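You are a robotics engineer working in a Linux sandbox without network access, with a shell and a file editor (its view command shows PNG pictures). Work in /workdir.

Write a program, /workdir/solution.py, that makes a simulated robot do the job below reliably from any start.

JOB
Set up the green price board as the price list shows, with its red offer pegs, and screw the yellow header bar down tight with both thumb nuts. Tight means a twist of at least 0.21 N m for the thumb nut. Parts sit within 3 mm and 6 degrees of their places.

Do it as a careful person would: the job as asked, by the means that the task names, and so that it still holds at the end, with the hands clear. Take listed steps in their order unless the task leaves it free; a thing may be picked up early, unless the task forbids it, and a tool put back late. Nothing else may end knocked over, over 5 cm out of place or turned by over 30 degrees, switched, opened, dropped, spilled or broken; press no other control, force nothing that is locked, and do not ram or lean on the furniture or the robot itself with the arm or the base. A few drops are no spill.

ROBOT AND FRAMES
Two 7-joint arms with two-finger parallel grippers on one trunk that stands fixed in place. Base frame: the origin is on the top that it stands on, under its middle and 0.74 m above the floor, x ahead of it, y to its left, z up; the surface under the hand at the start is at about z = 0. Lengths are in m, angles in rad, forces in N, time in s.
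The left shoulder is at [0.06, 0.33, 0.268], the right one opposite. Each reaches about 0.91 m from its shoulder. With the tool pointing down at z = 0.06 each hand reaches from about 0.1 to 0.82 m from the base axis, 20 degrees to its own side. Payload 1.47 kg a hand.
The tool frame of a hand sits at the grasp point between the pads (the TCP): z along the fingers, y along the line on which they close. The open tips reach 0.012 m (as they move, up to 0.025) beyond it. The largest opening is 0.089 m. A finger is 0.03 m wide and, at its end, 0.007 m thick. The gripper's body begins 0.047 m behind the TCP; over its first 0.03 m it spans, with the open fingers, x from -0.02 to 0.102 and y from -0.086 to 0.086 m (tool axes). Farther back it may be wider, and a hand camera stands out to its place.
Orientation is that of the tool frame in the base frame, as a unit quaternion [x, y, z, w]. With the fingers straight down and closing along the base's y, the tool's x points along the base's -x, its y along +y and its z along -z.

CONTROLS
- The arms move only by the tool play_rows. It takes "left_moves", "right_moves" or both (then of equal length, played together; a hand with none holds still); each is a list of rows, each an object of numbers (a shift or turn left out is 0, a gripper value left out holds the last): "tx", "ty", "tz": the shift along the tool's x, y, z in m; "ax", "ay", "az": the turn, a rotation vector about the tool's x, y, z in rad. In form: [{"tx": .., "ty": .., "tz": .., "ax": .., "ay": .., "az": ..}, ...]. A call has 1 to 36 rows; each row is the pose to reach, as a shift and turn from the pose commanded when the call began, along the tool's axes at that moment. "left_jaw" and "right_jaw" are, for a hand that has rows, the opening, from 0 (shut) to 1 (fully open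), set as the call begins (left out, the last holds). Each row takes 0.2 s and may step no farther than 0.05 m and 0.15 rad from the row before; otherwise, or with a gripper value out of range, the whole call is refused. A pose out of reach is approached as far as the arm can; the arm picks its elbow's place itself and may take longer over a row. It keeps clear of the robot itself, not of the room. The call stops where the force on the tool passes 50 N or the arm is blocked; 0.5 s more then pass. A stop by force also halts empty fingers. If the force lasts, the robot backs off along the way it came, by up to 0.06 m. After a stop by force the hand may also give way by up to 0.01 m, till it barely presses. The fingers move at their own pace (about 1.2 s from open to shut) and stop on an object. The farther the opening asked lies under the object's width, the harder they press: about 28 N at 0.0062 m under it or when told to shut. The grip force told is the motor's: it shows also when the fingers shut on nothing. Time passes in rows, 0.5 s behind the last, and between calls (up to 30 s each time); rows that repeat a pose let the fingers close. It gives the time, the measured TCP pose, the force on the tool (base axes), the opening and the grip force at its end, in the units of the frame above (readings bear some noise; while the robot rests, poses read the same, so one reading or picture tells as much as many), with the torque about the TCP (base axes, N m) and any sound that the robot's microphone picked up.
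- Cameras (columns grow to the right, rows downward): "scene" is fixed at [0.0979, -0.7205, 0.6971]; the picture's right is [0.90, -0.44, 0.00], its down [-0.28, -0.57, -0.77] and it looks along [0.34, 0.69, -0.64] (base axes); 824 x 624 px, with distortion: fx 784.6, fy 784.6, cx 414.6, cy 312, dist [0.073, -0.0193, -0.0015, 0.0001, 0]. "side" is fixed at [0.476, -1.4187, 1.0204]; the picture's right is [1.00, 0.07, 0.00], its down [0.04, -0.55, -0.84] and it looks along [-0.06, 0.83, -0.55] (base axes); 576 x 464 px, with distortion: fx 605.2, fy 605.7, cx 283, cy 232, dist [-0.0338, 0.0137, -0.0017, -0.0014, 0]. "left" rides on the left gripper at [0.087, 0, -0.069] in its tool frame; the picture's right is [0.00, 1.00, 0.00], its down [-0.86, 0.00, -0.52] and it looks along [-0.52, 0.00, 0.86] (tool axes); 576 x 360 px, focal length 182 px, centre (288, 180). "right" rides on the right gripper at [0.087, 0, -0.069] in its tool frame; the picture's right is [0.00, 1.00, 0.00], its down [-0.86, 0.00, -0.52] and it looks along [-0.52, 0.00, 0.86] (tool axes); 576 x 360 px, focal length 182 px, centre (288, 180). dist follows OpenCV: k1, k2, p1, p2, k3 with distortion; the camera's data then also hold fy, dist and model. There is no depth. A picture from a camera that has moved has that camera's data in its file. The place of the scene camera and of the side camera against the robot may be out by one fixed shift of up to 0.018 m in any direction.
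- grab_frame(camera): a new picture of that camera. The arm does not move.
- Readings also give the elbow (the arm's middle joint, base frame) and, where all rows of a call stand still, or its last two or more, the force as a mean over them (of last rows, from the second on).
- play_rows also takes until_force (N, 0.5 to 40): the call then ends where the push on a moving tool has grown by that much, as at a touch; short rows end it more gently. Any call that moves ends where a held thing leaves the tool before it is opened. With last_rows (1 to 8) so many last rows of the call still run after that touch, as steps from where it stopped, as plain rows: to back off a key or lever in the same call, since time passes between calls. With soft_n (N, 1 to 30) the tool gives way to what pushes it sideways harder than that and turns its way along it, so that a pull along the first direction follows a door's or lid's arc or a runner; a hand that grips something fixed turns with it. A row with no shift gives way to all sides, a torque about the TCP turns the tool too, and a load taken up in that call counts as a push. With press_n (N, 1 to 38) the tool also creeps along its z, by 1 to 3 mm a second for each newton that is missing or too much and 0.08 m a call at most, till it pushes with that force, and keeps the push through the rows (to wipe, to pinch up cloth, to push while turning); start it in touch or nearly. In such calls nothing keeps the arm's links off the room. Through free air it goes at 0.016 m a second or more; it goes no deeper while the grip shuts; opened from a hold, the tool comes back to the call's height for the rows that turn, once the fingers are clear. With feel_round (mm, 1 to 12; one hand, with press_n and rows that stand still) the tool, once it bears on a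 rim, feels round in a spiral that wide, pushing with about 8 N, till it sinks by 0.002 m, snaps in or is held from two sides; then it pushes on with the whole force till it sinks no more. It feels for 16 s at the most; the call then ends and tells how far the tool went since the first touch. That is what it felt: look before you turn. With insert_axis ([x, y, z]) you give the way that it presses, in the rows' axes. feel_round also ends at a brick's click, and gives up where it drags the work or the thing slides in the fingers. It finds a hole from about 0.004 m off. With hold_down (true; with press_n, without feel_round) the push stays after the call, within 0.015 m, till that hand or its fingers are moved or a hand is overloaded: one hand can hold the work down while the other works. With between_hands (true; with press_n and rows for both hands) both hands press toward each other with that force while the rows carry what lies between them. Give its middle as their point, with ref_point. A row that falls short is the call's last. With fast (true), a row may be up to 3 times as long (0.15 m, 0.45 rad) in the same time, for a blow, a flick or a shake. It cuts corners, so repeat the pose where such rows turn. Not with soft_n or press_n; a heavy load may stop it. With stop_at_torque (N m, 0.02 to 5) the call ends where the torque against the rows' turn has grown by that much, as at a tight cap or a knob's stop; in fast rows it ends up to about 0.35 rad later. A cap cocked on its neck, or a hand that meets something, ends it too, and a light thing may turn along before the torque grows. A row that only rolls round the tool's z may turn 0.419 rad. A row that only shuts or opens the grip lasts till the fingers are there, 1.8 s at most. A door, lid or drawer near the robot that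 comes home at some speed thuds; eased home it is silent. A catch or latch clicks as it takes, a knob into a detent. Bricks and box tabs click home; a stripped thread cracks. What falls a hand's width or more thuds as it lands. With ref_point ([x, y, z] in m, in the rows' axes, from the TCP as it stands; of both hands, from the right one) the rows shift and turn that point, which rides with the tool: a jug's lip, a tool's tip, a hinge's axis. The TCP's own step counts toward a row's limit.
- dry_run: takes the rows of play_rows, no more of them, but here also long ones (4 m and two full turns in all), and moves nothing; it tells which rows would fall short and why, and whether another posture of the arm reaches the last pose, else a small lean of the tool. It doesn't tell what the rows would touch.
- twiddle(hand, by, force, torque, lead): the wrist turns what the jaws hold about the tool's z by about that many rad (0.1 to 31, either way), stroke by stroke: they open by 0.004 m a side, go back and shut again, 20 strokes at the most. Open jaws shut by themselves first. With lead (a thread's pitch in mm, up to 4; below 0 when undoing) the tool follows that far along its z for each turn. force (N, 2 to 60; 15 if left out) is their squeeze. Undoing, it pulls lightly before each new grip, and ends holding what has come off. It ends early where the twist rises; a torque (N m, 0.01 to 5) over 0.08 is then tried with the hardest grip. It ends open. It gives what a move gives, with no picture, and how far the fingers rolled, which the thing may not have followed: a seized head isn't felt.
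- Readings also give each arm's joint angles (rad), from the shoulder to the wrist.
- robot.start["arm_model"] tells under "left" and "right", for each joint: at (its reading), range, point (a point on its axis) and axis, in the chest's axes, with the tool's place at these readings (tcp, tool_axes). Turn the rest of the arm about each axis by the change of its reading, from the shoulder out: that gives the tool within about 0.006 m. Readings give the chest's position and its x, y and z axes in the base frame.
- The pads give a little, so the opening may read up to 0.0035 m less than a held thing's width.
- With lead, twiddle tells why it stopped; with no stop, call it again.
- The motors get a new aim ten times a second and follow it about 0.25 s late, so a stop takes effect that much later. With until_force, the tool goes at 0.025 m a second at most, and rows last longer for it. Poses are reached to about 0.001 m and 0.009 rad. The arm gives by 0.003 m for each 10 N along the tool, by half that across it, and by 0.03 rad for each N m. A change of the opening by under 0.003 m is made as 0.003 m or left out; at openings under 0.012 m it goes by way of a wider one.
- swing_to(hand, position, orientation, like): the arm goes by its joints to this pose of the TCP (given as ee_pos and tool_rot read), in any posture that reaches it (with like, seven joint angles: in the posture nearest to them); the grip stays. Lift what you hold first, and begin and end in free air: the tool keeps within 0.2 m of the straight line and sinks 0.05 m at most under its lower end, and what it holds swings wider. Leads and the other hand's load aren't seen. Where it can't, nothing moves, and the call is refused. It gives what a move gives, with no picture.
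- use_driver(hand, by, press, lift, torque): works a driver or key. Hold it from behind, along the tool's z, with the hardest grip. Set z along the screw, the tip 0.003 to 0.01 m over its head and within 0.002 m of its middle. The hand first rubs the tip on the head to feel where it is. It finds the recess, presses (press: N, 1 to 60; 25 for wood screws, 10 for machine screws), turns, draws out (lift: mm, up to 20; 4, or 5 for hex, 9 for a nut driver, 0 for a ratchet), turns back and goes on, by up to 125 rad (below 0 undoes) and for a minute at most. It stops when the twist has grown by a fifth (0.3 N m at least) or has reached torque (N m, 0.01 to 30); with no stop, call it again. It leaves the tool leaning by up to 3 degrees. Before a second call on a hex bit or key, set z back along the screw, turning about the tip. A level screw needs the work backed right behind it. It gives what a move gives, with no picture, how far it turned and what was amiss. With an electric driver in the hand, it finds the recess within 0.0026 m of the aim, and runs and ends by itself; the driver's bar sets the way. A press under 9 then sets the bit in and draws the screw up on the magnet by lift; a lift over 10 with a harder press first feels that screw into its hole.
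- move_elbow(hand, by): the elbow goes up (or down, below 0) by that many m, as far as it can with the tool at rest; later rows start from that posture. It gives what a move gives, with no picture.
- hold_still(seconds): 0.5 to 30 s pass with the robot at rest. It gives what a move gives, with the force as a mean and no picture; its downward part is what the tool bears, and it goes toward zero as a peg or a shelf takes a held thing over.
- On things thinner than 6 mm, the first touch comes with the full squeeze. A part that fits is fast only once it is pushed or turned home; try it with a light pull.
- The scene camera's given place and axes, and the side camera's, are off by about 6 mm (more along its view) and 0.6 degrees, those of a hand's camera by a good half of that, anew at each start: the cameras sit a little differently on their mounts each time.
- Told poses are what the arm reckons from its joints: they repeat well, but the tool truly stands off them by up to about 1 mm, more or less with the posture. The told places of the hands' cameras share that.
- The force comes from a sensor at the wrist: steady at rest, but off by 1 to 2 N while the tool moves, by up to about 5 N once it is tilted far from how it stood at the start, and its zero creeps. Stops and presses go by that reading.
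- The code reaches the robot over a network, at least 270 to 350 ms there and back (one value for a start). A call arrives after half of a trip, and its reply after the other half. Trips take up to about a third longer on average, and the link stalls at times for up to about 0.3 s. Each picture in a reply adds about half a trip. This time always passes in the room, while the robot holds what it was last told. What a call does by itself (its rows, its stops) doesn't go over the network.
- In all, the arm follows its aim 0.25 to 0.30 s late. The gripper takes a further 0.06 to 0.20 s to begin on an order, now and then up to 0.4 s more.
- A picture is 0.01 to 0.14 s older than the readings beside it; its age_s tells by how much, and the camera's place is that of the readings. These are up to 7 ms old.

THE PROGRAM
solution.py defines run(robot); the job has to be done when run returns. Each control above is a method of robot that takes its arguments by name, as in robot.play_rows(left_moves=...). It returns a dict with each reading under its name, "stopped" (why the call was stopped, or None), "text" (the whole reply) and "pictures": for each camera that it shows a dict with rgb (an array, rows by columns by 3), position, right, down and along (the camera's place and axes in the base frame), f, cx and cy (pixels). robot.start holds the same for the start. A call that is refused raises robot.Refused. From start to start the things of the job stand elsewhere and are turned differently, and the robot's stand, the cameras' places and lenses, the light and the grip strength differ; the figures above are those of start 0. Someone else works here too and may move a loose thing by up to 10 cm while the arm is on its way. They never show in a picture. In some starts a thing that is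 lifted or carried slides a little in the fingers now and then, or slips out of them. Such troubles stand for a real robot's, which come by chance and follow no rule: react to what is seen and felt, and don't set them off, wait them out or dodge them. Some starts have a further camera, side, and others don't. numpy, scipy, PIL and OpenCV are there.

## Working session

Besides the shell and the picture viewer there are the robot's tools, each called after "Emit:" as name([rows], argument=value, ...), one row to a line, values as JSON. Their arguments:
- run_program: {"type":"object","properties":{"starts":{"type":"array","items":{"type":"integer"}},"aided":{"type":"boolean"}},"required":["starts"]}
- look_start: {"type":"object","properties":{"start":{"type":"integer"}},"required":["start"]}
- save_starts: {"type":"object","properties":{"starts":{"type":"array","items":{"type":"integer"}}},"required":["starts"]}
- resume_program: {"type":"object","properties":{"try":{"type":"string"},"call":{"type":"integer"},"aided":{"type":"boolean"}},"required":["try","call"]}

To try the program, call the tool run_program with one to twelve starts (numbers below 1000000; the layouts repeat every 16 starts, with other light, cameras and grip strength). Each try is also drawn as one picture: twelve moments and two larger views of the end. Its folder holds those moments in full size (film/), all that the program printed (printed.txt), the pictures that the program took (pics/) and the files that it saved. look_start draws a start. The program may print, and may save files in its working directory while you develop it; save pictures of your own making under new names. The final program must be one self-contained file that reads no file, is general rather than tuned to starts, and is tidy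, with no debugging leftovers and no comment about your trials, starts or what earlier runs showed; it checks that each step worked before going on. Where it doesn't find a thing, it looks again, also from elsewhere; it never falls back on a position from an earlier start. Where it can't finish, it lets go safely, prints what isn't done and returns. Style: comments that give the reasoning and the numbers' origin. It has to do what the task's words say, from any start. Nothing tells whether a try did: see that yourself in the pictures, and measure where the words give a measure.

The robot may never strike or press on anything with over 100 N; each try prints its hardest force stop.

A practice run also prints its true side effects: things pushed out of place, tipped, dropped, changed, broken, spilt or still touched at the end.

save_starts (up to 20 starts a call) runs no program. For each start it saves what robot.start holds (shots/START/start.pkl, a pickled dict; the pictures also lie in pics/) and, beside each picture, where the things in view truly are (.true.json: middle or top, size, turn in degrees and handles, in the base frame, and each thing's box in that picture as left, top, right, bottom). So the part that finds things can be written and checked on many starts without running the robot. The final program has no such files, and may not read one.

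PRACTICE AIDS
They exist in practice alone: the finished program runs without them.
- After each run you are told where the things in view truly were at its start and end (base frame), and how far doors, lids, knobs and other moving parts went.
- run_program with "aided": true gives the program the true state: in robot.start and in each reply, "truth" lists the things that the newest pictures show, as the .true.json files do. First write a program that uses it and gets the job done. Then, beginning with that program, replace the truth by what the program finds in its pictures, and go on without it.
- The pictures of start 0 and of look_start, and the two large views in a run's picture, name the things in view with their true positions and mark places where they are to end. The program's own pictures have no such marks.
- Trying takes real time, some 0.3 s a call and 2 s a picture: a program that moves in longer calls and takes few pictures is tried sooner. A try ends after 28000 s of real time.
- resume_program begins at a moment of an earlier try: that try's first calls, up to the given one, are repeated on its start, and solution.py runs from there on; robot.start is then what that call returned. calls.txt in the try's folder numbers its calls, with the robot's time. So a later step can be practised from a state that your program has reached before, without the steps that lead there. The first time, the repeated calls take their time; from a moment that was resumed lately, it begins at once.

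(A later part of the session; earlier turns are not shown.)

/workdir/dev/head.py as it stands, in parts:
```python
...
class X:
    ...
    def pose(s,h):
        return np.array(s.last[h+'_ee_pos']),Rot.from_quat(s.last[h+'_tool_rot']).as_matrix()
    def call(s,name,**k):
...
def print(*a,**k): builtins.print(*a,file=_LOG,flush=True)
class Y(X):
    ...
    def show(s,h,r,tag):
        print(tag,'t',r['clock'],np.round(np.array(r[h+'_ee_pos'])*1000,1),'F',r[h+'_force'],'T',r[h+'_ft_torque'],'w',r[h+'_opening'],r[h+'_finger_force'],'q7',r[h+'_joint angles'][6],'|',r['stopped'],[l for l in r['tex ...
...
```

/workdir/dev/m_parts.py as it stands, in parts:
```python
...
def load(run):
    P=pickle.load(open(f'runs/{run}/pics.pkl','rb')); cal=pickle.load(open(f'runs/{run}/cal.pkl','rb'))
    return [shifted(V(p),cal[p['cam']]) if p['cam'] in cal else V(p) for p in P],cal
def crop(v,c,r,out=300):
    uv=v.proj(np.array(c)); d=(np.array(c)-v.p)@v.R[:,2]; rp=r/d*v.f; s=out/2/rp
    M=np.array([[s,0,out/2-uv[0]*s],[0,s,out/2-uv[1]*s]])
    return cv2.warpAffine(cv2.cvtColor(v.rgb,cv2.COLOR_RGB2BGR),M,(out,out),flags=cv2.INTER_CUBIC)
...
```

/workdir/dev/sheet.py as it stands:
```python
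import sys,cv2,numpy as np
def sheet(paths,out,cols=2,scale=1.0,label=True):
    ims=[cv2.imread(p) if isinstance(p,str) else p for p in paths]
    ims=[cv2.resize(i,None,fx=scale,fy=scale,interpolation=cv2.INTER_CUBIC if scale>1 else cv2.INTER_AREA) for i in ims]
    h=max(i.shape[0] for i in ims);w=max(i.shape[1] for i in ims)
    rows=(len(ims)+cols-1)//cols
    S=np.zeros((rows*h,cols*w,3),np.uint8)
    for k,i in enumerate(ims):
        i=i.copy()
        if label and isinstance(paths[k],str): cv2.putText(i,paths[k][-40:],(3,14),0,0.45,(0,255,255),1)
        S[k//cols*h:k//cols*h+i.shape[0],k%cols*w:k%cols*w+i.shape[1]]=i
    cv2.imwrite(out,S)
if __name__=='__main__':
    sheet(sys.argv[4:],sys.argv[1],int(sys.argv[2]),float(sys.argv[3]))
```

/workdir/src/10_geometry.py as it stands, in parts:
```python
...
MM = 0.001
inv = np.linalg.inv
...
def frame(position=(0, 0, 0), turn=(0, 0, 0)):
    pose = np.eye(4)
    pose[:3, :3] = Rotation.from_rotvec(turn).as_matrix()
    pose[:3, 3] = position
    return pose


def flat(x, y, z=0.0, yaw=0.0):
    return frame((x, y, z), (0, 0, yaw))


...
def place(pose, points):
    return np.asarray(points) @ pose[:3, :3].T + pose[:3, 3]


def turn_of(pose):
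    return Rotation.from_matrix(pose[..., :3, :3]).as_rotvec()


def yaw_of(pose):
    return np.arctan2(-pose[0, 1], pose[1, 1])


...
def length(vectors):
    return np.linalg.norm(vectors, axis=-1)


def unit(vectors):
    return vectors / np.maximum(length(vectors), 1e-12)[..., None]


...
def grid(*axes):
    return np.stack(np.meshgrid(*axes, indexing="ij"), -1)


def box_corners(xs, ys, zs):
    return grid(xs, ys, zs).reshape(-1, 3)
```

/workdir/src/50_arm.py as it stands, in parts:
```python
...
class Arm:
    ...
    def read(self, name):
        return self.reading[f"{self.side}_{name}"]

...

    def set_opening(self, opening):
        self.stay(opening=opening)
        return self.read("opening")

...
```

```bash
cd /workdir; cut -c1-330 runs/017_start10/log.txt; grep -h -E "False|skip" runs/017*/log.txt | cut -c1-330
```

```text
start left [0. 0. 0.] [ 1.07  -0.431 -0.4    2.101 -0.166  1.443 -2.417] [ 0.56 -0.39  0.    2.1  -0.    1.43 -2.58] 0.0 []
first left [-0.0008  0.0001 -0.0002] [ 0.923 -0.492 -0.232  2.142 -0.113  1.48  -1.712] [ 0.61 -0.47  0.    2.14 -0.    1.47 -1.83] 2.1 []
elbow left [-0.0006  0.0002 -0.0002] [ 0.925 -0.49  -0.234  2.14  -0.113  1.48  -1.716] [ 0.61 -0.47  0.    2.14 -0.    1.47 -1.83] 3.3 ['left hand out of reach, approached as far as the arm can: row 1']
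parkTrue left [-0.0004  0.0004 -0.0003] [-0.641 -0.813 -0.091  2.347 -0.061  1.604  1.655] [-0.78 -0.81  0.    2.35 -0.    1.6   1.57] 12.2 []
start right [0. 0. 0.] [ 1.309 -0.445 -1.025  2.168 -0.4    1.243 -2.676] [ 0.13 -0.21  0.    2.19 -0.    1.16 -3.01] 0.0 []
first right [-0.0007  0.0003  0.0002] [ 1.082 -0.476 -0.724  2.012 -0.309  1.497 -2.002] [ 0.14 -0.32  0.    2.02  0.    1.45 -2.3 ] 14.2 []
elbow right [-0.0002 -0.      0.    ] [ 0.443 -0.337 -0.248  2.019 -0.08   1.449 -2.224] [ 0.14 -0.32  0.    2.02  0.    1.45 -2.3 ] 15.9 ['right hand out of reach, approached as far as the arm can: row 1']
parkTrue right [-0.0002  0.0002 -0.0001] [-0.883 -0.813  0.056  2.349  0.044  1.602  1.517] [-0.79 -0.81  0.    2.35  0.    1.6   1.57] 24.8 []
highTrue left [-0.0002 -0.0004 -0.0002] [-0.223 -0.632  0.288  2.34   0.171  1.417  1.555] [ 0.17 -0.6   0.    2.35 -0.    1.4   1.74] 27.6 []
elbow left [-0.0003 -0.0003 -0.0004] [ 0.086 -0.602  0.059  2.346  0.037  1.398  1.7  ] [ 0.17 -0.6   0.    2.35 -0.    1.4   1.74] 29.0 ['left hand out of reach, approached as far as the arm can: row 1']
highTrue left [ 0.     -0.0005  0.0001] [ 0.246 -0.134  0.55   1.929  0.072  1.328  2.346] [ 0.83 -0.11  0.    1.93 -0.    1.32  2.4 ] 32.5 []
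elbow left [-0.0003 -0.0005 -0.0002] [ 0.246 -0.136  0.55   1.93   0.073  1.326  2.344] [ 0.83 -0.11  0.    1.93 -0.    1.32  2.4 ] 33.8 ['left hand out of reach, approached as far as the arm can: row 1']
highTrue left [ 0.0002 -0.0004 -0.0002] [ 0.553 -0.593 -0.222  2.325 -0.12   1.401 -1.183] [ 0.26 -0.58  0.    2.33 -0.    1.39 -1.31] 40.7 []
elbow left [ 0.0003 -0.0006 -0.0002] [ 0.552 -0.592 -0.22   2.325 -0.119  1.401 -1.182] [ 0.26 -0.58  0.    2.33 -0.    1.39 -1.31] 41.8 ['left hand out of reach, approached as far as the arm can: row 1']
signTrue left [0.0004 0.0004 0.0008] [ 0.923 -0.279  0.211  2.489 -0.565  0.857 -1.501] [ 1.15 -0.27  0.    2.48 -0.64  0.89 -1.44] 46.9 []
elbow left [0.0002 0.0003 0.0008] [ 0.923 -0.279  0.211  2.489 -0.565  0.859 -1.501] [ 1.15 -0.27  0.    2.48 -0.64  0.89 -1.44] 48.1 ['left hand out of reach, approached as far as the arm can: row 1']
boardTrue left [-0.0003  0.0001  0.0003] [ 0.791  0.192  0.084  2.136 -0.021  0.817 -1.758] [ 0.87  0.19  0.    2.14 -0.    0.81 -1.77] 51.6 []
boardTrue left [-0.0012 -0.0001  0.0008] [ 8.480e-01  2.800e-02  5.600e-02  2.213e+00 -2.000e-03  8.970e-01
 -5.360e-01] [ 0.9   0.03  0.    2.21 -0.    0.9  -0.54] 54.9 []
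boardTrue left [-0.001   0.0002  0.    ] [ 0.915  0.129  0.063  2.251 -0.014  0.766  0.749] [ 0.98  0.13  0.    2.25 -0.    0.76  0.73] 58.1 []
boardTrue left [-0.0005  0.0003  0.0003] [ 0.974  0.131  0.021  2.087 -0.005  0.922  1.836] [ 0.99  0.13  0.    2.08 -0.    0.93  1.83] 61.3 []
sideTrue left [-0.0004  0.0006  0.0001] [ 0.845 -0.543 -0.199  2.707 -0.122  0.969  1.881] [ 0.64 -0.53  0.    2.7  -0.    0.97  1.79] 64.4 []
sideTrue left [ 0.0001 -0.0002  0.0005] [ 1.333 -0.742 -0.819  2.621 -0.569  1.15  -0.649] [ 0.44 -0.51  0.    2.66 -0.    0.99 -1.14] 69.8 []
elbow left [-0.0002 -0.0001  0.0003] [ 0.867 -0.55  -0.41   2.649 -0.246  1.021 -0.925] [ 0.44 -0.51  0.    2.66 -0.    0.99 -1.14] 71.4 ['left hand out of reach, approached as far as the arm can: row 1']
sideTrue left [ 0.0003 -0.001   0.0001] [ 0.651 -0.787 -0.543  2.625 -0.394  1.255 -1.189] [ 0.   -0.67  0.    2.65 -0.    1.17 -1.57] 74.7 []
elbow left [-0.0002 -0.0007  0.0001] [ 0.038 -0.67  -0.031  2.644 -0.021  1.169 -1.552] [ 0.   -0.67  0.    2.65 -0.    1.17 -1.57] 76.4 ['left hand out of reach, approached as far as the arm can: row 1']
sideTrue left [-0.0004 -0.0006  0.0001] [ 0.178 -0.764  0.812  2.569  0.562  1.216  0.271] [ 1.11 -0.52  0.    2.6  -0.    1.05  0.77] 80.0 []
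elbow left [ 0.0001 -0.0003  0.0002] [ 0.93  -0.522  0.164  2.602  0.093  1.058  0.684] [ 1.11 -0.52  0.    2.6  -0.    1.05  0.77] 81.9 ['left hand out of reach, approached as far as the arm can: row 1']
upTrue left [ 0.0005 -0.0002  0.0001] [ 0.302 -0.703  0.126  2.286  0.082  1.55   1.97 ] [ 0.5  -0.69  0.    2.29 -0.    1.55  2.07] 86.2 []
parkTrue left [ 0.0001  0.0002 -0.0007] [-0.152 -0.894 -0.356  2.335 -0.278  1.663  1.951] [-0.78 -0.81  0.    2.35 -0.    1.6   1.57] 89.3 []
elbow left [ 0.0006 -0.0008 -0.0006] [-0.539 -0.819 -0.14   2.346 -0.106  1.611  1.717] [-0.78 -0.81  0.    2.35 -0.    1.6   1.57] 90.9 ['left hand out of reach, approached as far as the arm can: row 1']
highTrue right [ 0.0001  0.0004 -0.0006] [-0.475 -0.691  0.461  2.334  0.291  1.452  1.429] [ 0.16 -0.6   0.    2.35  0.    1.4   1.74] 93.6 []
elbow right [-0.0003 -0.0004  0.0002] [-0.052 -0.611  0.161  2.344  0.094  1.405  1.637] [ 0.16 -0.6   0.    2.35  0.    1.4   1.74] 95.2 ['right hand out of reach, approached as far as the arm can: row 1']
highTrue right [-0.0001  0.0002  0.0005] [ 0.091 -0.15   0.689  1.929  0.099  1.332  2.325] [ 0.83 -0.11  0.    1.93  0.    1.32  2.4 ] 98.8 []
elbow right [0.     0.0001 0.0005] [ 0.091 -0.152  0.689  1.929  0.101  1.33   2.323] [ 0.83 -0.11  0.    1.93  0.    1.32  2.4 ] 100.0 ['right hand out of reach, approached as far as the arm can: row 1']
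highTrue right [ 0.     -0.0004  0.0002] [ 0.424 -0.583 -0.124  2.328 -0.072  1.395 -1.239] [ 0.26 -0.58  0.    2.33  0.    1.39 -1.31] 106.9 []
signTrue right [-0.0002 -0.0001  0.0002] [ 0.808 -0.686  0.166  2.817 -0.473  0.822 -1.747] [ 0.98 -0.67  0.    2.8  -0.6   0.88 -1.65] 111.1 []
boardTrue right [ 0.0012 -0.      0.0007] [ 0.773 -0.045 -0.082  2.429  0.     0.757 -1.946] [ 0.69 -0.05  0.    2.43  0.    0.75 -1.95] 114.1 []
boardTrue right [-0.0001 -0.0006 -0.0002] [ 0.681 -0.234  0.031  2.496  0.009  0.88  -0.733] [ 0.71 -0.23  0.    2.49  0.    0.88 -0.73] 117.2 []
boardTrue right [0.     0.0001 0.0001] [ 0.588 -0.14   0.216  2.564  0.049  0.716  0.524] [ 0.8  -0.14  0.    2.57  0.    0.71  0.56] 120.5 []
elbow right [0.0001 0.0002 0.0004] [ 0.59  -0.14   0.215  2.564  0.049  0.716  0.52 ] [ 0.8  -0.14  0.    2.57  0.    0.71  0.56] 121.6 ['right hand out of reach, approached as far as the arm can: row 1']
boardTrue right [-0.     -0.0007  0.0003] [ 0.501 -0.159  0.333  2.412  0.065  0.88   1.635] [ 0.84 -0.15  0.    2.41  0.    0.88  1.68] 124.7 []
elbow right [-0.     -0.0007  0.0005] [ 0.501 -0.159  0.332  2.412  0.065  0.88   1.632] [ 0.84 -0.15  0.    2.41  0.    0.88  1.68] 125.9 ['right hand out of reach, approached as far as the arm can: row 1']
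sideTrue right [-0.0004  0.0001  0.0004] [ 0.461 -0.539  0.18   2.704  0.11   0.97   1.695] [ 0.64 -0.53  0.    2.7  -0.    0.97  1.78] 128.2 []
sideTrue right [0.0002 0.     0.0007] [ 0.909 -0.562 -0.45   2.649 -0.271  1.025 -0.908] [ 0.43 -0.51  0.    2.66  0.    0.99 -1.14] 133.8 []
elbow right [ 0.0001 -0.0002  0.0002] [ 0.749 -0.531 -0.3    2.655 -0.175  1.005 -0.986] [ 0.43 -0.51  0.    2.66  0.    0.99 -1.14] 135.1 ['right hand out of reach, approached as far as the arm can: row 1']
sideTrue right [-0.0003 -0.0002  0.    ] [ 0.545 -0.757 -0.466  2.635 -0.33   1.225 -1.26 ] [-0.   -0.67  0.    2.65  0.    1.17 -1.57] 137.5 []
elbow right [ 0.     -0.0001  0.    ] [ 0.155 -0.677 -0.134  2.644 -0.091  1.173 -1.485] [-0.   -0.67  0.    2.65  0.    1.17 -1.57] 139.0 ['right hand out of reach, approached as far as the arm can: row 1']
sideTrue right [-0.0005  0.0002  0.0005] [ 0.286 -0.702  0.728  2.578  0.485  1.171  0.339] [ 1.11 -0.52  0.    2.61  0.    1.05  0.77] 142.6 []
elbow right [ 0.0001 -0.0003  0.0002] [ 0.717 -0.553  0.358  2.601  0.208  1.075  0.583] [ 1.11 -0.52  0.    2.61  0.    1.05  0.77] 144.2 ['right hand out of reach, approached as far as the arm can: row 1']
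upTrue right [-0.0001 -0.0007 -0.0001] [ 0.068 -0.733  0.271  2.281  0.183  1.576  1.845] [ 0.5  -0.7   0.    2.29  0.    1.55  2.07] 148.5 []
elbow right [-0.     -0.0008 -0.0003] [ 0.344 -0.7    0.098  2.288  0.063  1.553  1.993] [ 0.5  -0.7   0.    2.29  0.    1.55  2.07] 149.9 ['right hand out of reach, approached as far as the arm can: row 1']
parkTrue right [-0.0003 -0.0004 -0.0005] [-0.126 -0.902 -0.372  2.334 -0.286  1.67   1.965] [-0.79 -0.81  0.    2.35  0.    1.6   1.57] 153.1 []
elbow right [ 0.     -0.0001  0.0002] [-0.433 -0.833 -0.209  2.34  -0.15   1.623  1.773] [-0.79 -0.81  0.    2.35  0.    1.6   1.57] 154.6 ['right hand out of reach, approached as far as the arm can: row 1']
```

```bash
cd /workdir; cat > dev/showpics.py <<'E'
import sys; sys.path.insert(0,'/workdir/dev')
import pickle,cv2
from sheet import sheet
P=pickle.load(open(f'runs/{sys.argv[1]}/pics.pkl','rb'))
def im(k,p):
    i=cv2.cvtColor(p['rgb'],cv2.COLOR_RGB2BGR).copy(); cv2.putText(i,f"{k} {p['cam']} {p['tag']}",(3,18),0,0.7,(0,255,255),2); return i
sheet([im(k,p) for k,p in enumerate(P)],'view/a.png',4,0.7)
E
python dev/showpics.py 017_start1
```

```text
(no output)
```

View /workdir/view/a.png

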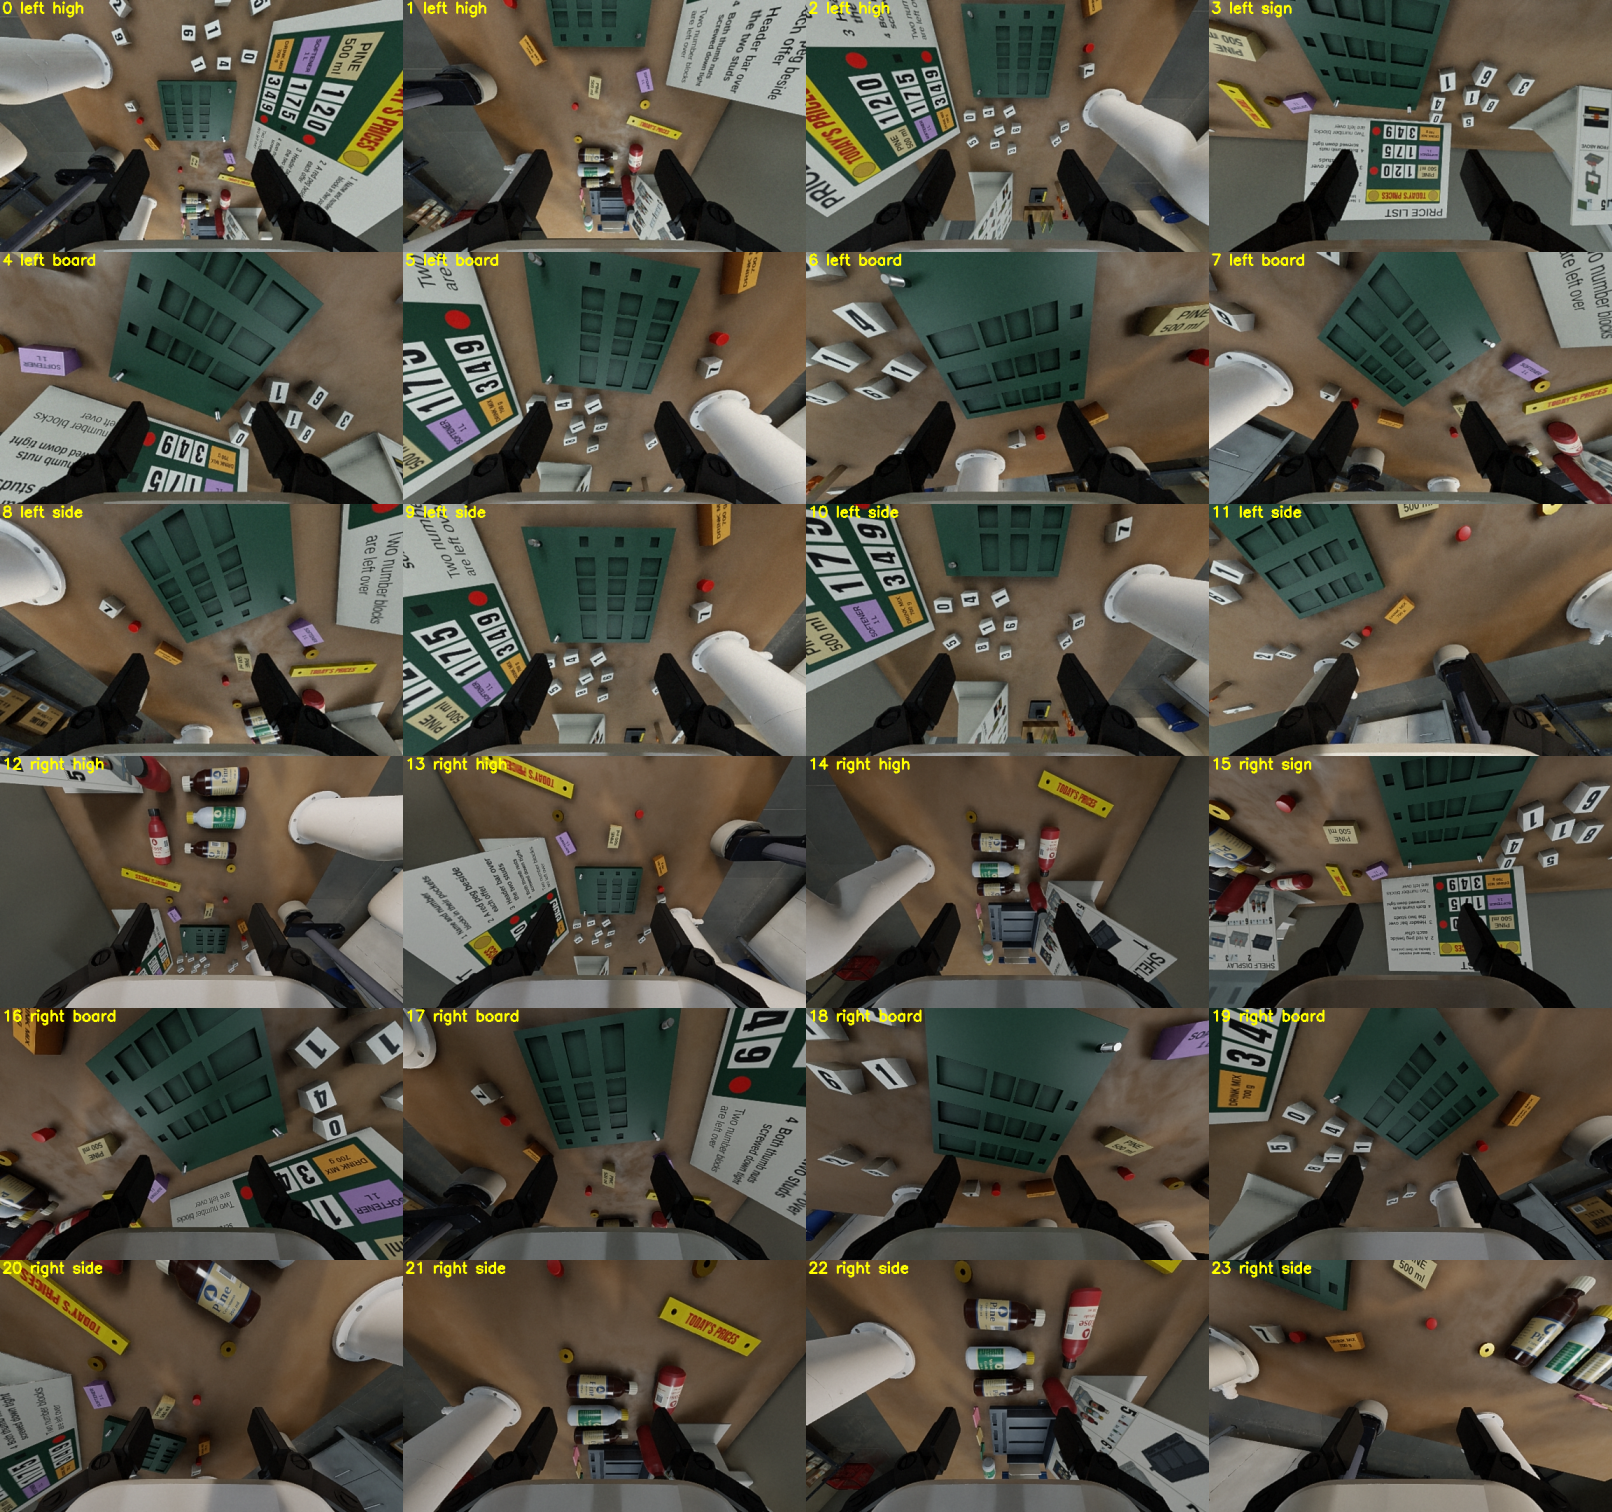

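```bash
cd /workdir; cat > src/20_things.py <<'E'


# --------------------------------------------------------------------------------------
# The things of the job. Sizes come from fitting these shapes to close pictures of them.
# --------------------------------------------------------------------------------------

UP = np.array([0.0, 0.0, 1.0])


def oblong(x, y, z, width, depth):
    return np.array([(x + a * width / 2, y + b * depth / 2, z)
                     for a, b in ((-1, -1), (1, -1), (1, 1), (-1, 1))])


def circle(x, y, z, radius, count=24):
    angles = np.arange(count) * 2 * np.pi / count
    return np.stack([x + radius * np.cos(angles), y + radius * np.sin(angles), np.full(count, z)], 1)


def rim(corners):
    """Edges (start, end, normal on either side, smooth) of a figure on a level face."""
    return [(a, b, UP, UP, False) for a, b in zip(corners, np.roll(corners, -1, 0))]


def prism(foot, top, smooth=False):
    """Edges of a prism; the upright ones of a smooth prism show only where it turns away."""
    lid = unit(np.cross(top[1] - top[0], top[2] - top[1]))
    sides = unit(np.cross(np.roll(foot, -1, 0) - foot, UP))
    edges = []
    for i in range(len(foot)):
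        edges += [(top[i - 1], top[i], lid, sides[i - 1], False),
                  (foot[i - 1], foot[i], -UP, sides[i - 1], False),
                  (foot[i], top[i], sides[i - 1], sides[i], smooth)]
    return edges


class Shape:
    """A size in mm, and points spread along the edges that a picture can show."""

    def __init__(self, size, edges, spacing=2.0):
        self.size = np.array(size) * MM
        rows = []
        for a, b, one, other, smooth in edges:
            count = max(1, int(length(b - a) / spacing))
            rows += [np.r_[(a + t * (b - a)) * MM, unit(b - a), one, other, smooth]
                     for t in (np.arange(count) + 1) / (count + 1)]
        self.points, self.along, self.one, self.other, smooth = np.split(np.array(rows), [3, 6, 9, 12], 1)
        self.smooth = smooth[:, 0] > 0

    def showing(self, eye, silhouette=False):
        one, other = (((eye - self.points) * normal).sum(1) > 0 for normal in (self.one, self.other))
        return np.where(self.smooth | silhouette, one != other, one | other)


def wedge(width):
    foot = oblong(0, 0, 0, width, 30)
    return Shape((width, 30, 32), prism(foot, foot + np.outer([20, 20, 32, 32], UP)))


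ROWS, NAME_X, DIGIT_X, PEG_X = (22, -30, -82), -62, (-12, 19, 50), 83
STUDS = ((-80, 87), (80, 87))
BOARD_TOP, POCKET_FLOOR, STUD_TOP = 18 * MM, 11 * MM, 45 * MM
POCKETS = [oblong(x, y, 18, width, depth) for y in ROWS for x, width, depth in
           [(NAME_X, 57.3, 31.2), (PEG_X, 13, 13)] + [(x, 27.3, 31.2) for x in DIGIT_X]]
BOARD = Shape((200, 218, 18), prism(oblong(0, 0, 0, 200, 218), oblong(0, 0, 18, 200, 218))
              + sum(map(rim, POCKETS), []), spacing=4)
STUD = Shape((8, 8, 27), prism(circle(0, 0, 10, 4), circle(0, 0, 26, 4), True))
NUMBER, NAME = wedge(26), wedge(56)
PEG = Shape((19, 19, 24), prism(circle(0, 0, 7.5, 9.5), circle(0, 0, 24, 9.5), True))
NUT = Shape((28, 28, 16), prism(circle(0, 0, 3.5, 13.75), circle(0, 0, 16, 13.75), True)
            + rim(circle(0, 0, 16, 4, 12)))
BAR = Shape((196, 30, 12), prism(oblong(0, 0, 0, 196, 30), oblong(0, 0, 12, 196, 30))
            + sum((rim(circle(x, 0, 12, 4.6, 16)) for x, _ in STUDS), []), spacing=3)

# The price list leans back by 30 degrees. On its sheet, x runs to the right from the middle
# and y up from the foot; the picture of the board has three rows of tiles and a header.
LEAN = frame(turn=(np.radians(60), 0, 0))
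LIST_ROWS, LIST_NAME_X, LIST_DIGIT_X, LIST_PEG_X = (161, 101.8, 42.6), -142, (-85.2, -50, -14.8), 22.5
LIST_PANEL, LIST_HEADER = oblong(-71.5, 135.5, 0, 227, 247), oblong(-71.5, 232.5, 0, 220, 35)
LIST_TILES = [oblong(x, y, 0, width, 41.5) for y in LIST_ROWS for x, width in
              [(LIST_NAME_X, 64)] + [(x, 31.3) for x in LIST_DIGIT_X]]
SHEET = Shape((420, 302, 4), sum(map(rim, LIST_TILES + [LIST_PANEL]), []), spacing=6)

# A box that takes up room: the pose of its middle, and half its size.
Box = namedtuple("Box", "pose half")


class Thing:
    def __init__(self, label, shape, pose, score=1.0):
        self.label, self.shape, self.pose, self.score = label, shape, pose, score

    def box(self):
        return Box(self.pose @ frame(UP * self.shape.size[2] / 2), self.shape.size / 2)

    def middle(self):
        return self.box().pose[:3, 3]


def sheet_box(sheet):
    return Box(sheet @ frame((0, SHEET.size[1] / 2, -SHEET.size[2] / 2)), SHEET.size / 2)


def distance_to(box, points):
    """Distance of points from a box; below 0 inside it."""
    beyond = np.abs(place(inv(box.pose), points)) - box.half
    return length(np.maximum(beyond, 0)) + np.minimum(beyond.max(-1), 0)


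def hull_of(box, margin=0.0):
    return place(box.pose, box_corners(*np.outer(box.half + margin, (-1, 1))))


# --------------------------------------------------------------------------------------
# The hand, in the tool's frame, as measured in pictures taken by the other hand
# --------------------------------------------------------------------------------------

FULL_OPENING = 0.089


def tip_reach(opening):
    """The fingers swing on 55 mm links: their tips reach 25 mm beyond the TCP, and 12 mm when open."""
    return np.sqrt(0.055 ** 2 - (opening / 2 - 0.009) ** 2) - 0.0299


def finger_boxes(opening):
    """Tip, shank and knuckle of both fingers, each as its ranges in x, y and z."""
    tip, pad = tip_reach(opening), opening / 2
    parts = [(0.015, 0.0, 0.007, 0.0, 0.009), (0.015, 0.0, 0.013, 0.009, 0.045),
             (0.013, 0.0, 0.030, 0.045, 0.060), (0.008, 0.0, 0.050, 0.058, 0.095)]
    return [((-x, x), (side * (pad + inner), side * (pad + outer)), (tip - low, tip - high))
            for side in (-1, 1) for x, inner, outer, low, high in parts]


def hand_points(opening):
    """Points on the fingers, the body, the camera and the box opposite to it."""
    points = []
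    for index, (xs, ys, zs) in enumerate(finger_boxes(opening)):
        across, up = ((7, 2), (7, 4), (3, 2), (2, 3))[index % 4]
        points.append(box_corners(np.linspace(*xs, across), ys, np.linspace(*zs, up)))
    points += [box_corners((-0.02, 0.02), (-0.04, 0, 0.04), [-0.047]),
               box_corners((-0.034, 0.034), (-0.052, 0, 0.052), (-0.062, -0.11)),
               box_corners((0.074, 0.09), (-0.014, 0.014), [-0.06]),
               box_corners([0.106], (-0.014, 0.014), (-0.075, -0.1)),
               box_corners([-0.06], (-0.017, 0.017), (-0.08, -0.13))]
    return np.vstack(points)
E
cat > src/30_view.py <<'E'


# --------------------------------------------------------------------------------------
# Pictures, and fitting shapes to their edges
# --------------------------------------------------------------------------------------

class View:
    """A picture from a hand camera."""

    def __init__(self, picture, tool, opening):
        self.rgb = picture["rgb"].astype(np.float32)
        self.grey = self.rgb @ np.float32([0.35, 0.5, 0.15])
        self.focal, self.centre = picture["f"], np.array([picture["cx"], picture["cy"]]) - 0.5
        self.told = frame(picture["position"])
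        axes = np.array([picture["right"], picture["down"], picture["along"]]).T
        self.told[:3, :3] = Rotation.from_matrix(axes).as_matrix()
        self.tool, self.opening, self.blurs = tool, opening, {}
        self.correct(np.eye(4))

    def correct(self, correction):
        """Put the camera where it truly sits, and mark the pixels that the hand itself covers."""
        self.camera = self.told @ correction
        self.eye = self.camera[:3, 3]
        self.hand = np.zeros(self.grey.shape, np.uint8)
        body = ((-0.034, 0.034), (-0.052, 0.052), (-0.052, -0.062))
        for ranges in finger_boxes(self.opening) + [body]:
            self.paint(self.hand, place(self.tool, box_corners(*ranges)))
        self.hand = cv2.dilate(self.hand, np.ones((7, 7), np.uint8))

    def project(self, points):
        seen = place(inv(self.camera), points)
        uv = seen[..., :2] / np.maximum(seen[..., 2:], 1e-4) * self.focal + self.centre
        return np.clip(uv, -3e4, 3e4).astype(np.float32)

    def paint(self, mask, corners, value=1):
        """Fill in the picture of a convex body, cut off where it runs behind the camera."""
        depth = place(inv(self.camera), corners)[:, 2] - 0.015
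        points = list(corners[depth > 0])
        for i, j in zip(*np.nonzero((depth[:, None] > 0) & (depth[None] < 0))):
            points.append(corners[i] + (corners[j] - corners[i]) * depth[i] / (depth[i] - depth[j]))
        if points:
            cv2.fillConvexPoly(mask, cv2.convexHull(self.project(points).round().astype(np.int32)), value)

    def open_pixels(self, boxes=()):
        """1 where neither the hand nor one of the boxes is in the way."""
        mask = 1 - self.hand
        for box in boxes:
            self.paint(mask, hull_of(box, 2 * MM), 0)
        return cv2.copyMakeBorder(mask[3:-3, 3:-3], 3, 3, 3, 3, cv2.BORDER_CONSTANT, value=0)

    def sample(self, image, points, how=cv2.INTER_LINEAR):
        return pixels(image, self.project(points), how)

    def smooth(self, cell, point):
        """The grey picture, blurred to suit samples that lie a cell apart near the point."""
        sigma = max(0.25, round(1.6 * cell * self.focal / length(point - self.eye)) / 4)
        if sigma not in self.blurs:
            self.blurs[sigma] = cv2.GaussianBlur(self.grey, (0, 0), sigma)
        return self.blurs[sigma]

    def colours(self):
        """Greenness, redness and yellowness of each pixel, about -1 to 1 whatever the brightness."""
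        r, g, b = np.moveaxis(cv2.GaussianBlur(self.rgb, (0, 0), 0.8), 2, 0)
        return (g - r) / (g + r + 12), (r - np.maximum(g, b)) / (r + 20), (np.minimum(r, g) - b) / (g + 20)


def pixels(image, uv, how=cv2.INTER_LINEAR):
    """Values of an image at any array of places; 0 outside of it."""
    count = uv.size // 2
    sheet = np.zeros((count // 1024 + 1, 1024, 2), np.float32)
    sheet.reshape(-1, 2)[:count] = uv.reshape(-1, 2)
    values = cv2.remap(image, sheet, None, how)
    return values.reshape(-1, *image.shape[2:])[:count].reshape(uv.shape[:-1] + image.shape[2:])


def nearest_edges(view, points, along, reach):
    """For points on a shape's edges: the best colour step within reach (px) across each edge."""
    uv = view.project(points)
    tangent = unit(view.project(points + MM * along) - uv)
    normal = tangent[:, ::-1] * (1, -1)
    offsets = np.arange(-reach - 1, reach + 1.01, 0.25)
    spots = uv[:, None] + normal[:, None] * offsets[:, None]
    profile = sum(pixels(view.rgb, spots + shift * tangent[:, None], cv2.INTER_CUBIC) for shift in (-1, 0, 1)) / 3
    step = length(profile[:, 4:] - profile[:, :-4])
    before, here, after, offsets = step[:, :-2], step[:, 1:-1], step[:, 2:], offsets[3:-3]
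    merit = np.where((here >= before) & (here > after), here * np.exp(-0.5 * (offsets / reach) ** 2), 0)
    best = np.arange(len(uv)), merit.argmax(1)
    between = (before - after)[best] / np.minimum((before - 2 * here + after)[best], -1e-6)
    shift = offsets[best[1]] + 0.125 * np.clip(between, -1, 1)
    return uv + normal * shift[:, None], normal, np.where(merit[best] > 0, here[best], 0)


Fit = namedtuple("Fit", "pose support count correction")

# How far a fit may be expected to move: shifts (m) and turns (rad) in the thing's own frame.
ON_TABLE = (0.01, 0.01, 1e-6, 1e-6, 1e-6, 0.1)
ROUND_ON_TABLE = (0.01, 0.01, 1e-6, 1e-6, 1e-6, 1e-6)
FIXED = (1e-6,) * 6


def fit(views, shape, pose, freedom, reaches, blockers=(), mount=FIXED):
    """Move a shape, and the camera on its mount if that is set free, onto the pictures' edges.

    The search narrows through the reaches (px); while they are wide it goes by the
    silhouette alone, which is hard to mistake. support is the share of edges found in place.
    """
    stiffness = 1 / np.r_[freedom, mount] ** 2
    moved, correction = np.zeros(12), np.eye(4)
    masks = [view.open_pixels(blockers) for view in views]
    cameras = [view.camera for view in views]
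    for reach in reaches:
        found, count = [], 0
        for view, mask, camera in zip(views, masks, cameras):
            view.camera = camera @ correction
            eye = place(inv(pose), view.camera[:3, 3])
            use = shape.showing(eye, reach > 4) & (view.sample(mask, place(pose, shape.points), 0) > 0)
            if use.any():
                points = shape.points[use]
                uv, normal, strength = nearest_edges(view, place(pose, points),
                                                     shape.along[use] @ pose[:3, :3].T, reach)
                # Grain makes steps of about 3 grey levels.
                good = strength > 4
                found.append((view, camera, points[good], uv[good], normal[good]))
                count += use.sum()
            view.camera = camera
        if count < 8:
            return Fit(pose, 0.0, count, correction)
        for _ in range(3):
            misses, rates = [], []
            for view, camera, points, uv, normal in found:
                to_camera = inv(camera @ correction) @ pose
                seen = place(to_camera, points)
                slope = seen[:, :2] / seen[:, 2:]
                misses.append(((uv - slope * view.focal - view.centre) * normal).sum(1))
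                pull = np.c_[normal, -(slope * normal).sum(1)] * view.focal / seen[:, 2:]
                own = pull @ to_camera[:3, :3]
                rates.append(np.hstack([own, np.cross(points, own), -pull, -np.cross(seen, pull)]))
            miss, rate = np.concatenate(misses), np.vstack(rates)
            spread = max(0.4, reach / 3)
            weight = 1 / (spread ** 2 + miss ** 2)
            step = np.linalg.solve((rate.T * weight) @ rate + np.diag(stiffness),
                                   (rate.T * weight) @ miss - stiffness * moved)
            moved += step
            pose = pose @ frame(step[:3], step[3:6])
            correction = correction @ frame(step[6:9], step[9:])
    return Fit(pose, (np.abs(miss) < 0.7).sum() / count, count, correction)


# --------------------------------------------------------------------------------------
# Finding the price list and the board, the two green things
# --------------------------------------------------------------------------------------

def search_green(views, masks, points, weights, ranges, steps):
    """The x, y and yaw at which the points with a weight above 0 fall on green and the others don't."""
    maps = [np.clip((view.colours()[0] - 0.03) / 0.05, -1, 1) * mask for view, mask in zip(views, masks)]
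    steps = np.array(steps)
    for _ in range(4):
        trials = grid(*[np.arange(low, high, step) for (low, high), step in zip(ranges, steps)])
        scores = np.zeros(trials.shape[:3])
        for k, yaw in enumerate(trials[0, 0, :, 2]):
            spots = (trials[:, :, k] * (1, 1, 0))[:, :, None] + place(flat(0, 0, 0, yaw), points)
            scores[:, :, k] = sum(view.sample(green, spots, 0) for view, green in zip(views, maps)) @ weights
        x, y, yaw = best = trials[np.unravel_index(scores.argmax(), scores.shape)]
        ranges, steps = np.c_[best - 2 * steps, best + 2.1 * steps], steps / 2
    return flat(x, y, 0, yaw), scores.max()


def within(corners, points):
    return ((points >= corners.min(0)) & (points <= corners.max(0)))[:, :2].all(1)


def find_sheet(views):
    """The price list's sheet, anywhere on the table in front and facing the robot; or None."""
    points = box_corners(np.linspace(-200, 100, 18), np.linspace(20, 280, 14), [0.0])
    green = within(LIST_PANEL, points) & ~np.any([within(tile, points) for tile in LIST_TILES + [LIST_HEADER]], 0)
    weights = np.where(green, 1 / green.sum(), -1 / (~green).sum())
    foot, score = search_green(views, [view.open_pixels() for view in views], place(LEAN, points * MM), weights,
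                               [(0.3, 0.8), (-0.4, 0.45), (-2.2, -0.9)], (0.014, 0.014, 0.1))
    return foot @ LEAN if score > 1 else None


def find_board(views, blockers):
    """The board's place, up to quarter turns; or None."""
    points = box_corners(np.linspace(-126, 126, 8), np.linspace(-126, 126, 8), [18.0])
    green = np.abs(points).max(1) < 100
    weights = np.where(green, 1 / green.sum(), -1 / (~green).sum())
    pose, score = search_green(views, [view.open_pixels(blockers) for view in views], points * MM, weights,
                               [(0.1, 0.65), (-0.4, 0.45), (0, np.pi / 2)], (0.014, 0.014, 0.13))
    return pose if score > 1 else None


def fit_board(views, rough, blockers, mount=FIXED):
    """Of the four ways round, the one whose pockets match."""
    fits = [fit(views, BOARD, rough @ flat(0, 0, 0, quarter * np.pi / 2), ON_TABLE,
                (14, 9, 5, 3, 2, 1.2), blockers, mount) for quarter in range(4)]
    return max(fits, key=lambda each: each.support)
E
cat > dev/lib.py <<'E'
import sys,glob,pickle,time,json; sys.path.insert(0,'/workdir/dev')
from sheet import sheet as contact
exec(compile(''.join(open(f).read() for f in sorted(glob.glob('/workdir/src/[0-8]*.py'))),'sol','exec'))
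np.set_printoptions(suppress=True,linewidth=200,precision=2)
def load(run):
    P=pickle.load(open(f'/workdir/runs/{run}/pics.pkl','rb')); vs=[]; T={}
    for p in P:
        if p['cam'] not in('left','right'): continue
        if 'tool' not in p:
            r=p['read'];h=p['cam']; p['tool']=frame(r[h+'_ee_pos'],Rotation.from_quat(r[h+'_tool_rot']).as_rotvec()); p['opening']=r[h+'_opening']
        v=View(p,p['tool'],p['opening']); v.side=p['cam']; v.tag=p['tag']; vs.append(v)
        for t in p.get('truth') or []: T[(t['name'],tuple(t['centre']))]=t
    return vs,list(T.values())
def xyz(T): return np.r_[T[:3,3]*1000,np.degrees(yaw_of(T))]
def draw(v,items=(),scale=2,crop=None,mask=False):
    im=cv2.cvtColor(np.clip(v.rgb,0,255).astype(np.uint8),cv2.COLOR_RGB2BGR)
    if mask: im[cv2.morphologyEx(v.hand,cv2.MORPH_GRADIENT,np.ones((2,2),np.uint8))>0]=(0,255,0)
    im=cv2.resize(im,None,fx=scale,fy=scale,interpolation=cv2.INTER_CUBIC)
    for sh,T,*lab in items:
        P=place(T,sh.points[sh.showing(place(inv(T),v.eye))]); uv=((v.project(P)+.5)*scale-.5)
        for u in uv: cv2.circle(im,tuple((u*16).astype(int)),12,(255,0,255),-1,cv2.LINE_AA,4)
        if lab: cv2.putText(im,lab[0],tuple(uv.min(0).astype(int)),0,0.5,(0,255,255),1)
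    if crop is not None:
        c=((v.project(crop[0])+.5)*scale).astype(int); r=crop[1]; im=cv2.copyMakeBorder(im,r,r,r,r,0)[max(c[1],0):c[1]+2*r,max(c[0],0):c[0]+2*r]
    return im
def setup(run,verbose=False):
    vs,T=load(run); hi=[v for v in vs if v.tag=='high']; t=time.time()
    sh=find_sheet(hi); t1=time.time(); B=find_board(hi,[sheet_box(sh)]); t2=time.time()
    if verbose: print(run,'sheet',xyz(sh),'board',xyz(B),[(t['centre'],t['yaw']) for t in T if 'board' in t['name']],'%.1f %.1f'%(t1-t,t2-t1))
    for h in('left','right'):
        f=fit_board([v for v in vs if v.side==h and v.tag=='board'],B,[sheet_box(sh)],(0.005,)*3+(0.008,)*3)
        for v in vs:
            if v.side==h: v.correct(f.correction)
        if verbose: print('  ',h,xyz(f.pose),'%.2f'%f.support,f.count,f.correction[:3,3]*1000,turn_of(f.correction)*1000)
    g=fit(hi,SHEET,sh,(.01,.01,.01,.02,.05,.05),(4,4,3,2,1.2))
    if verbose: print('   sheet',xyz(g.pose),np.degrees(np.arccos(g.pose[2,2])),'%.2f'%g.support,g.count,'%.1f'%(time.time()-t2))
    return vs,T,g.pose,f.pose
E
cat > /tmp/t.py <<'E'
from lib import *
ims=[]
for r in('017_start0','017_start1','017_start3','017_start10'):
    vs,T,sh,B=setup(r,True)
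    ims+=[draw(vs[k],[(SHEET,sh),(BOARD,B)],1,mask=True) for k in(0,5,17)]
contact(ims,'view/a.png',3)
E
PYTHONPATH=dev python /tmp/t.py
```

```text
Traceback (most recent call last):
  File "/tmp/t.py", line 1, in <module>
    from lib import *
  File "/workdir/dev/lib.py", line 2, in <module>
    from sheet import sheet as contact
  File "/workdir/dev/sheet.py", line 1, in <module>
    import sys,cv2,numpy as np
ModuleNotFoundError: No module named 'cv2'
```

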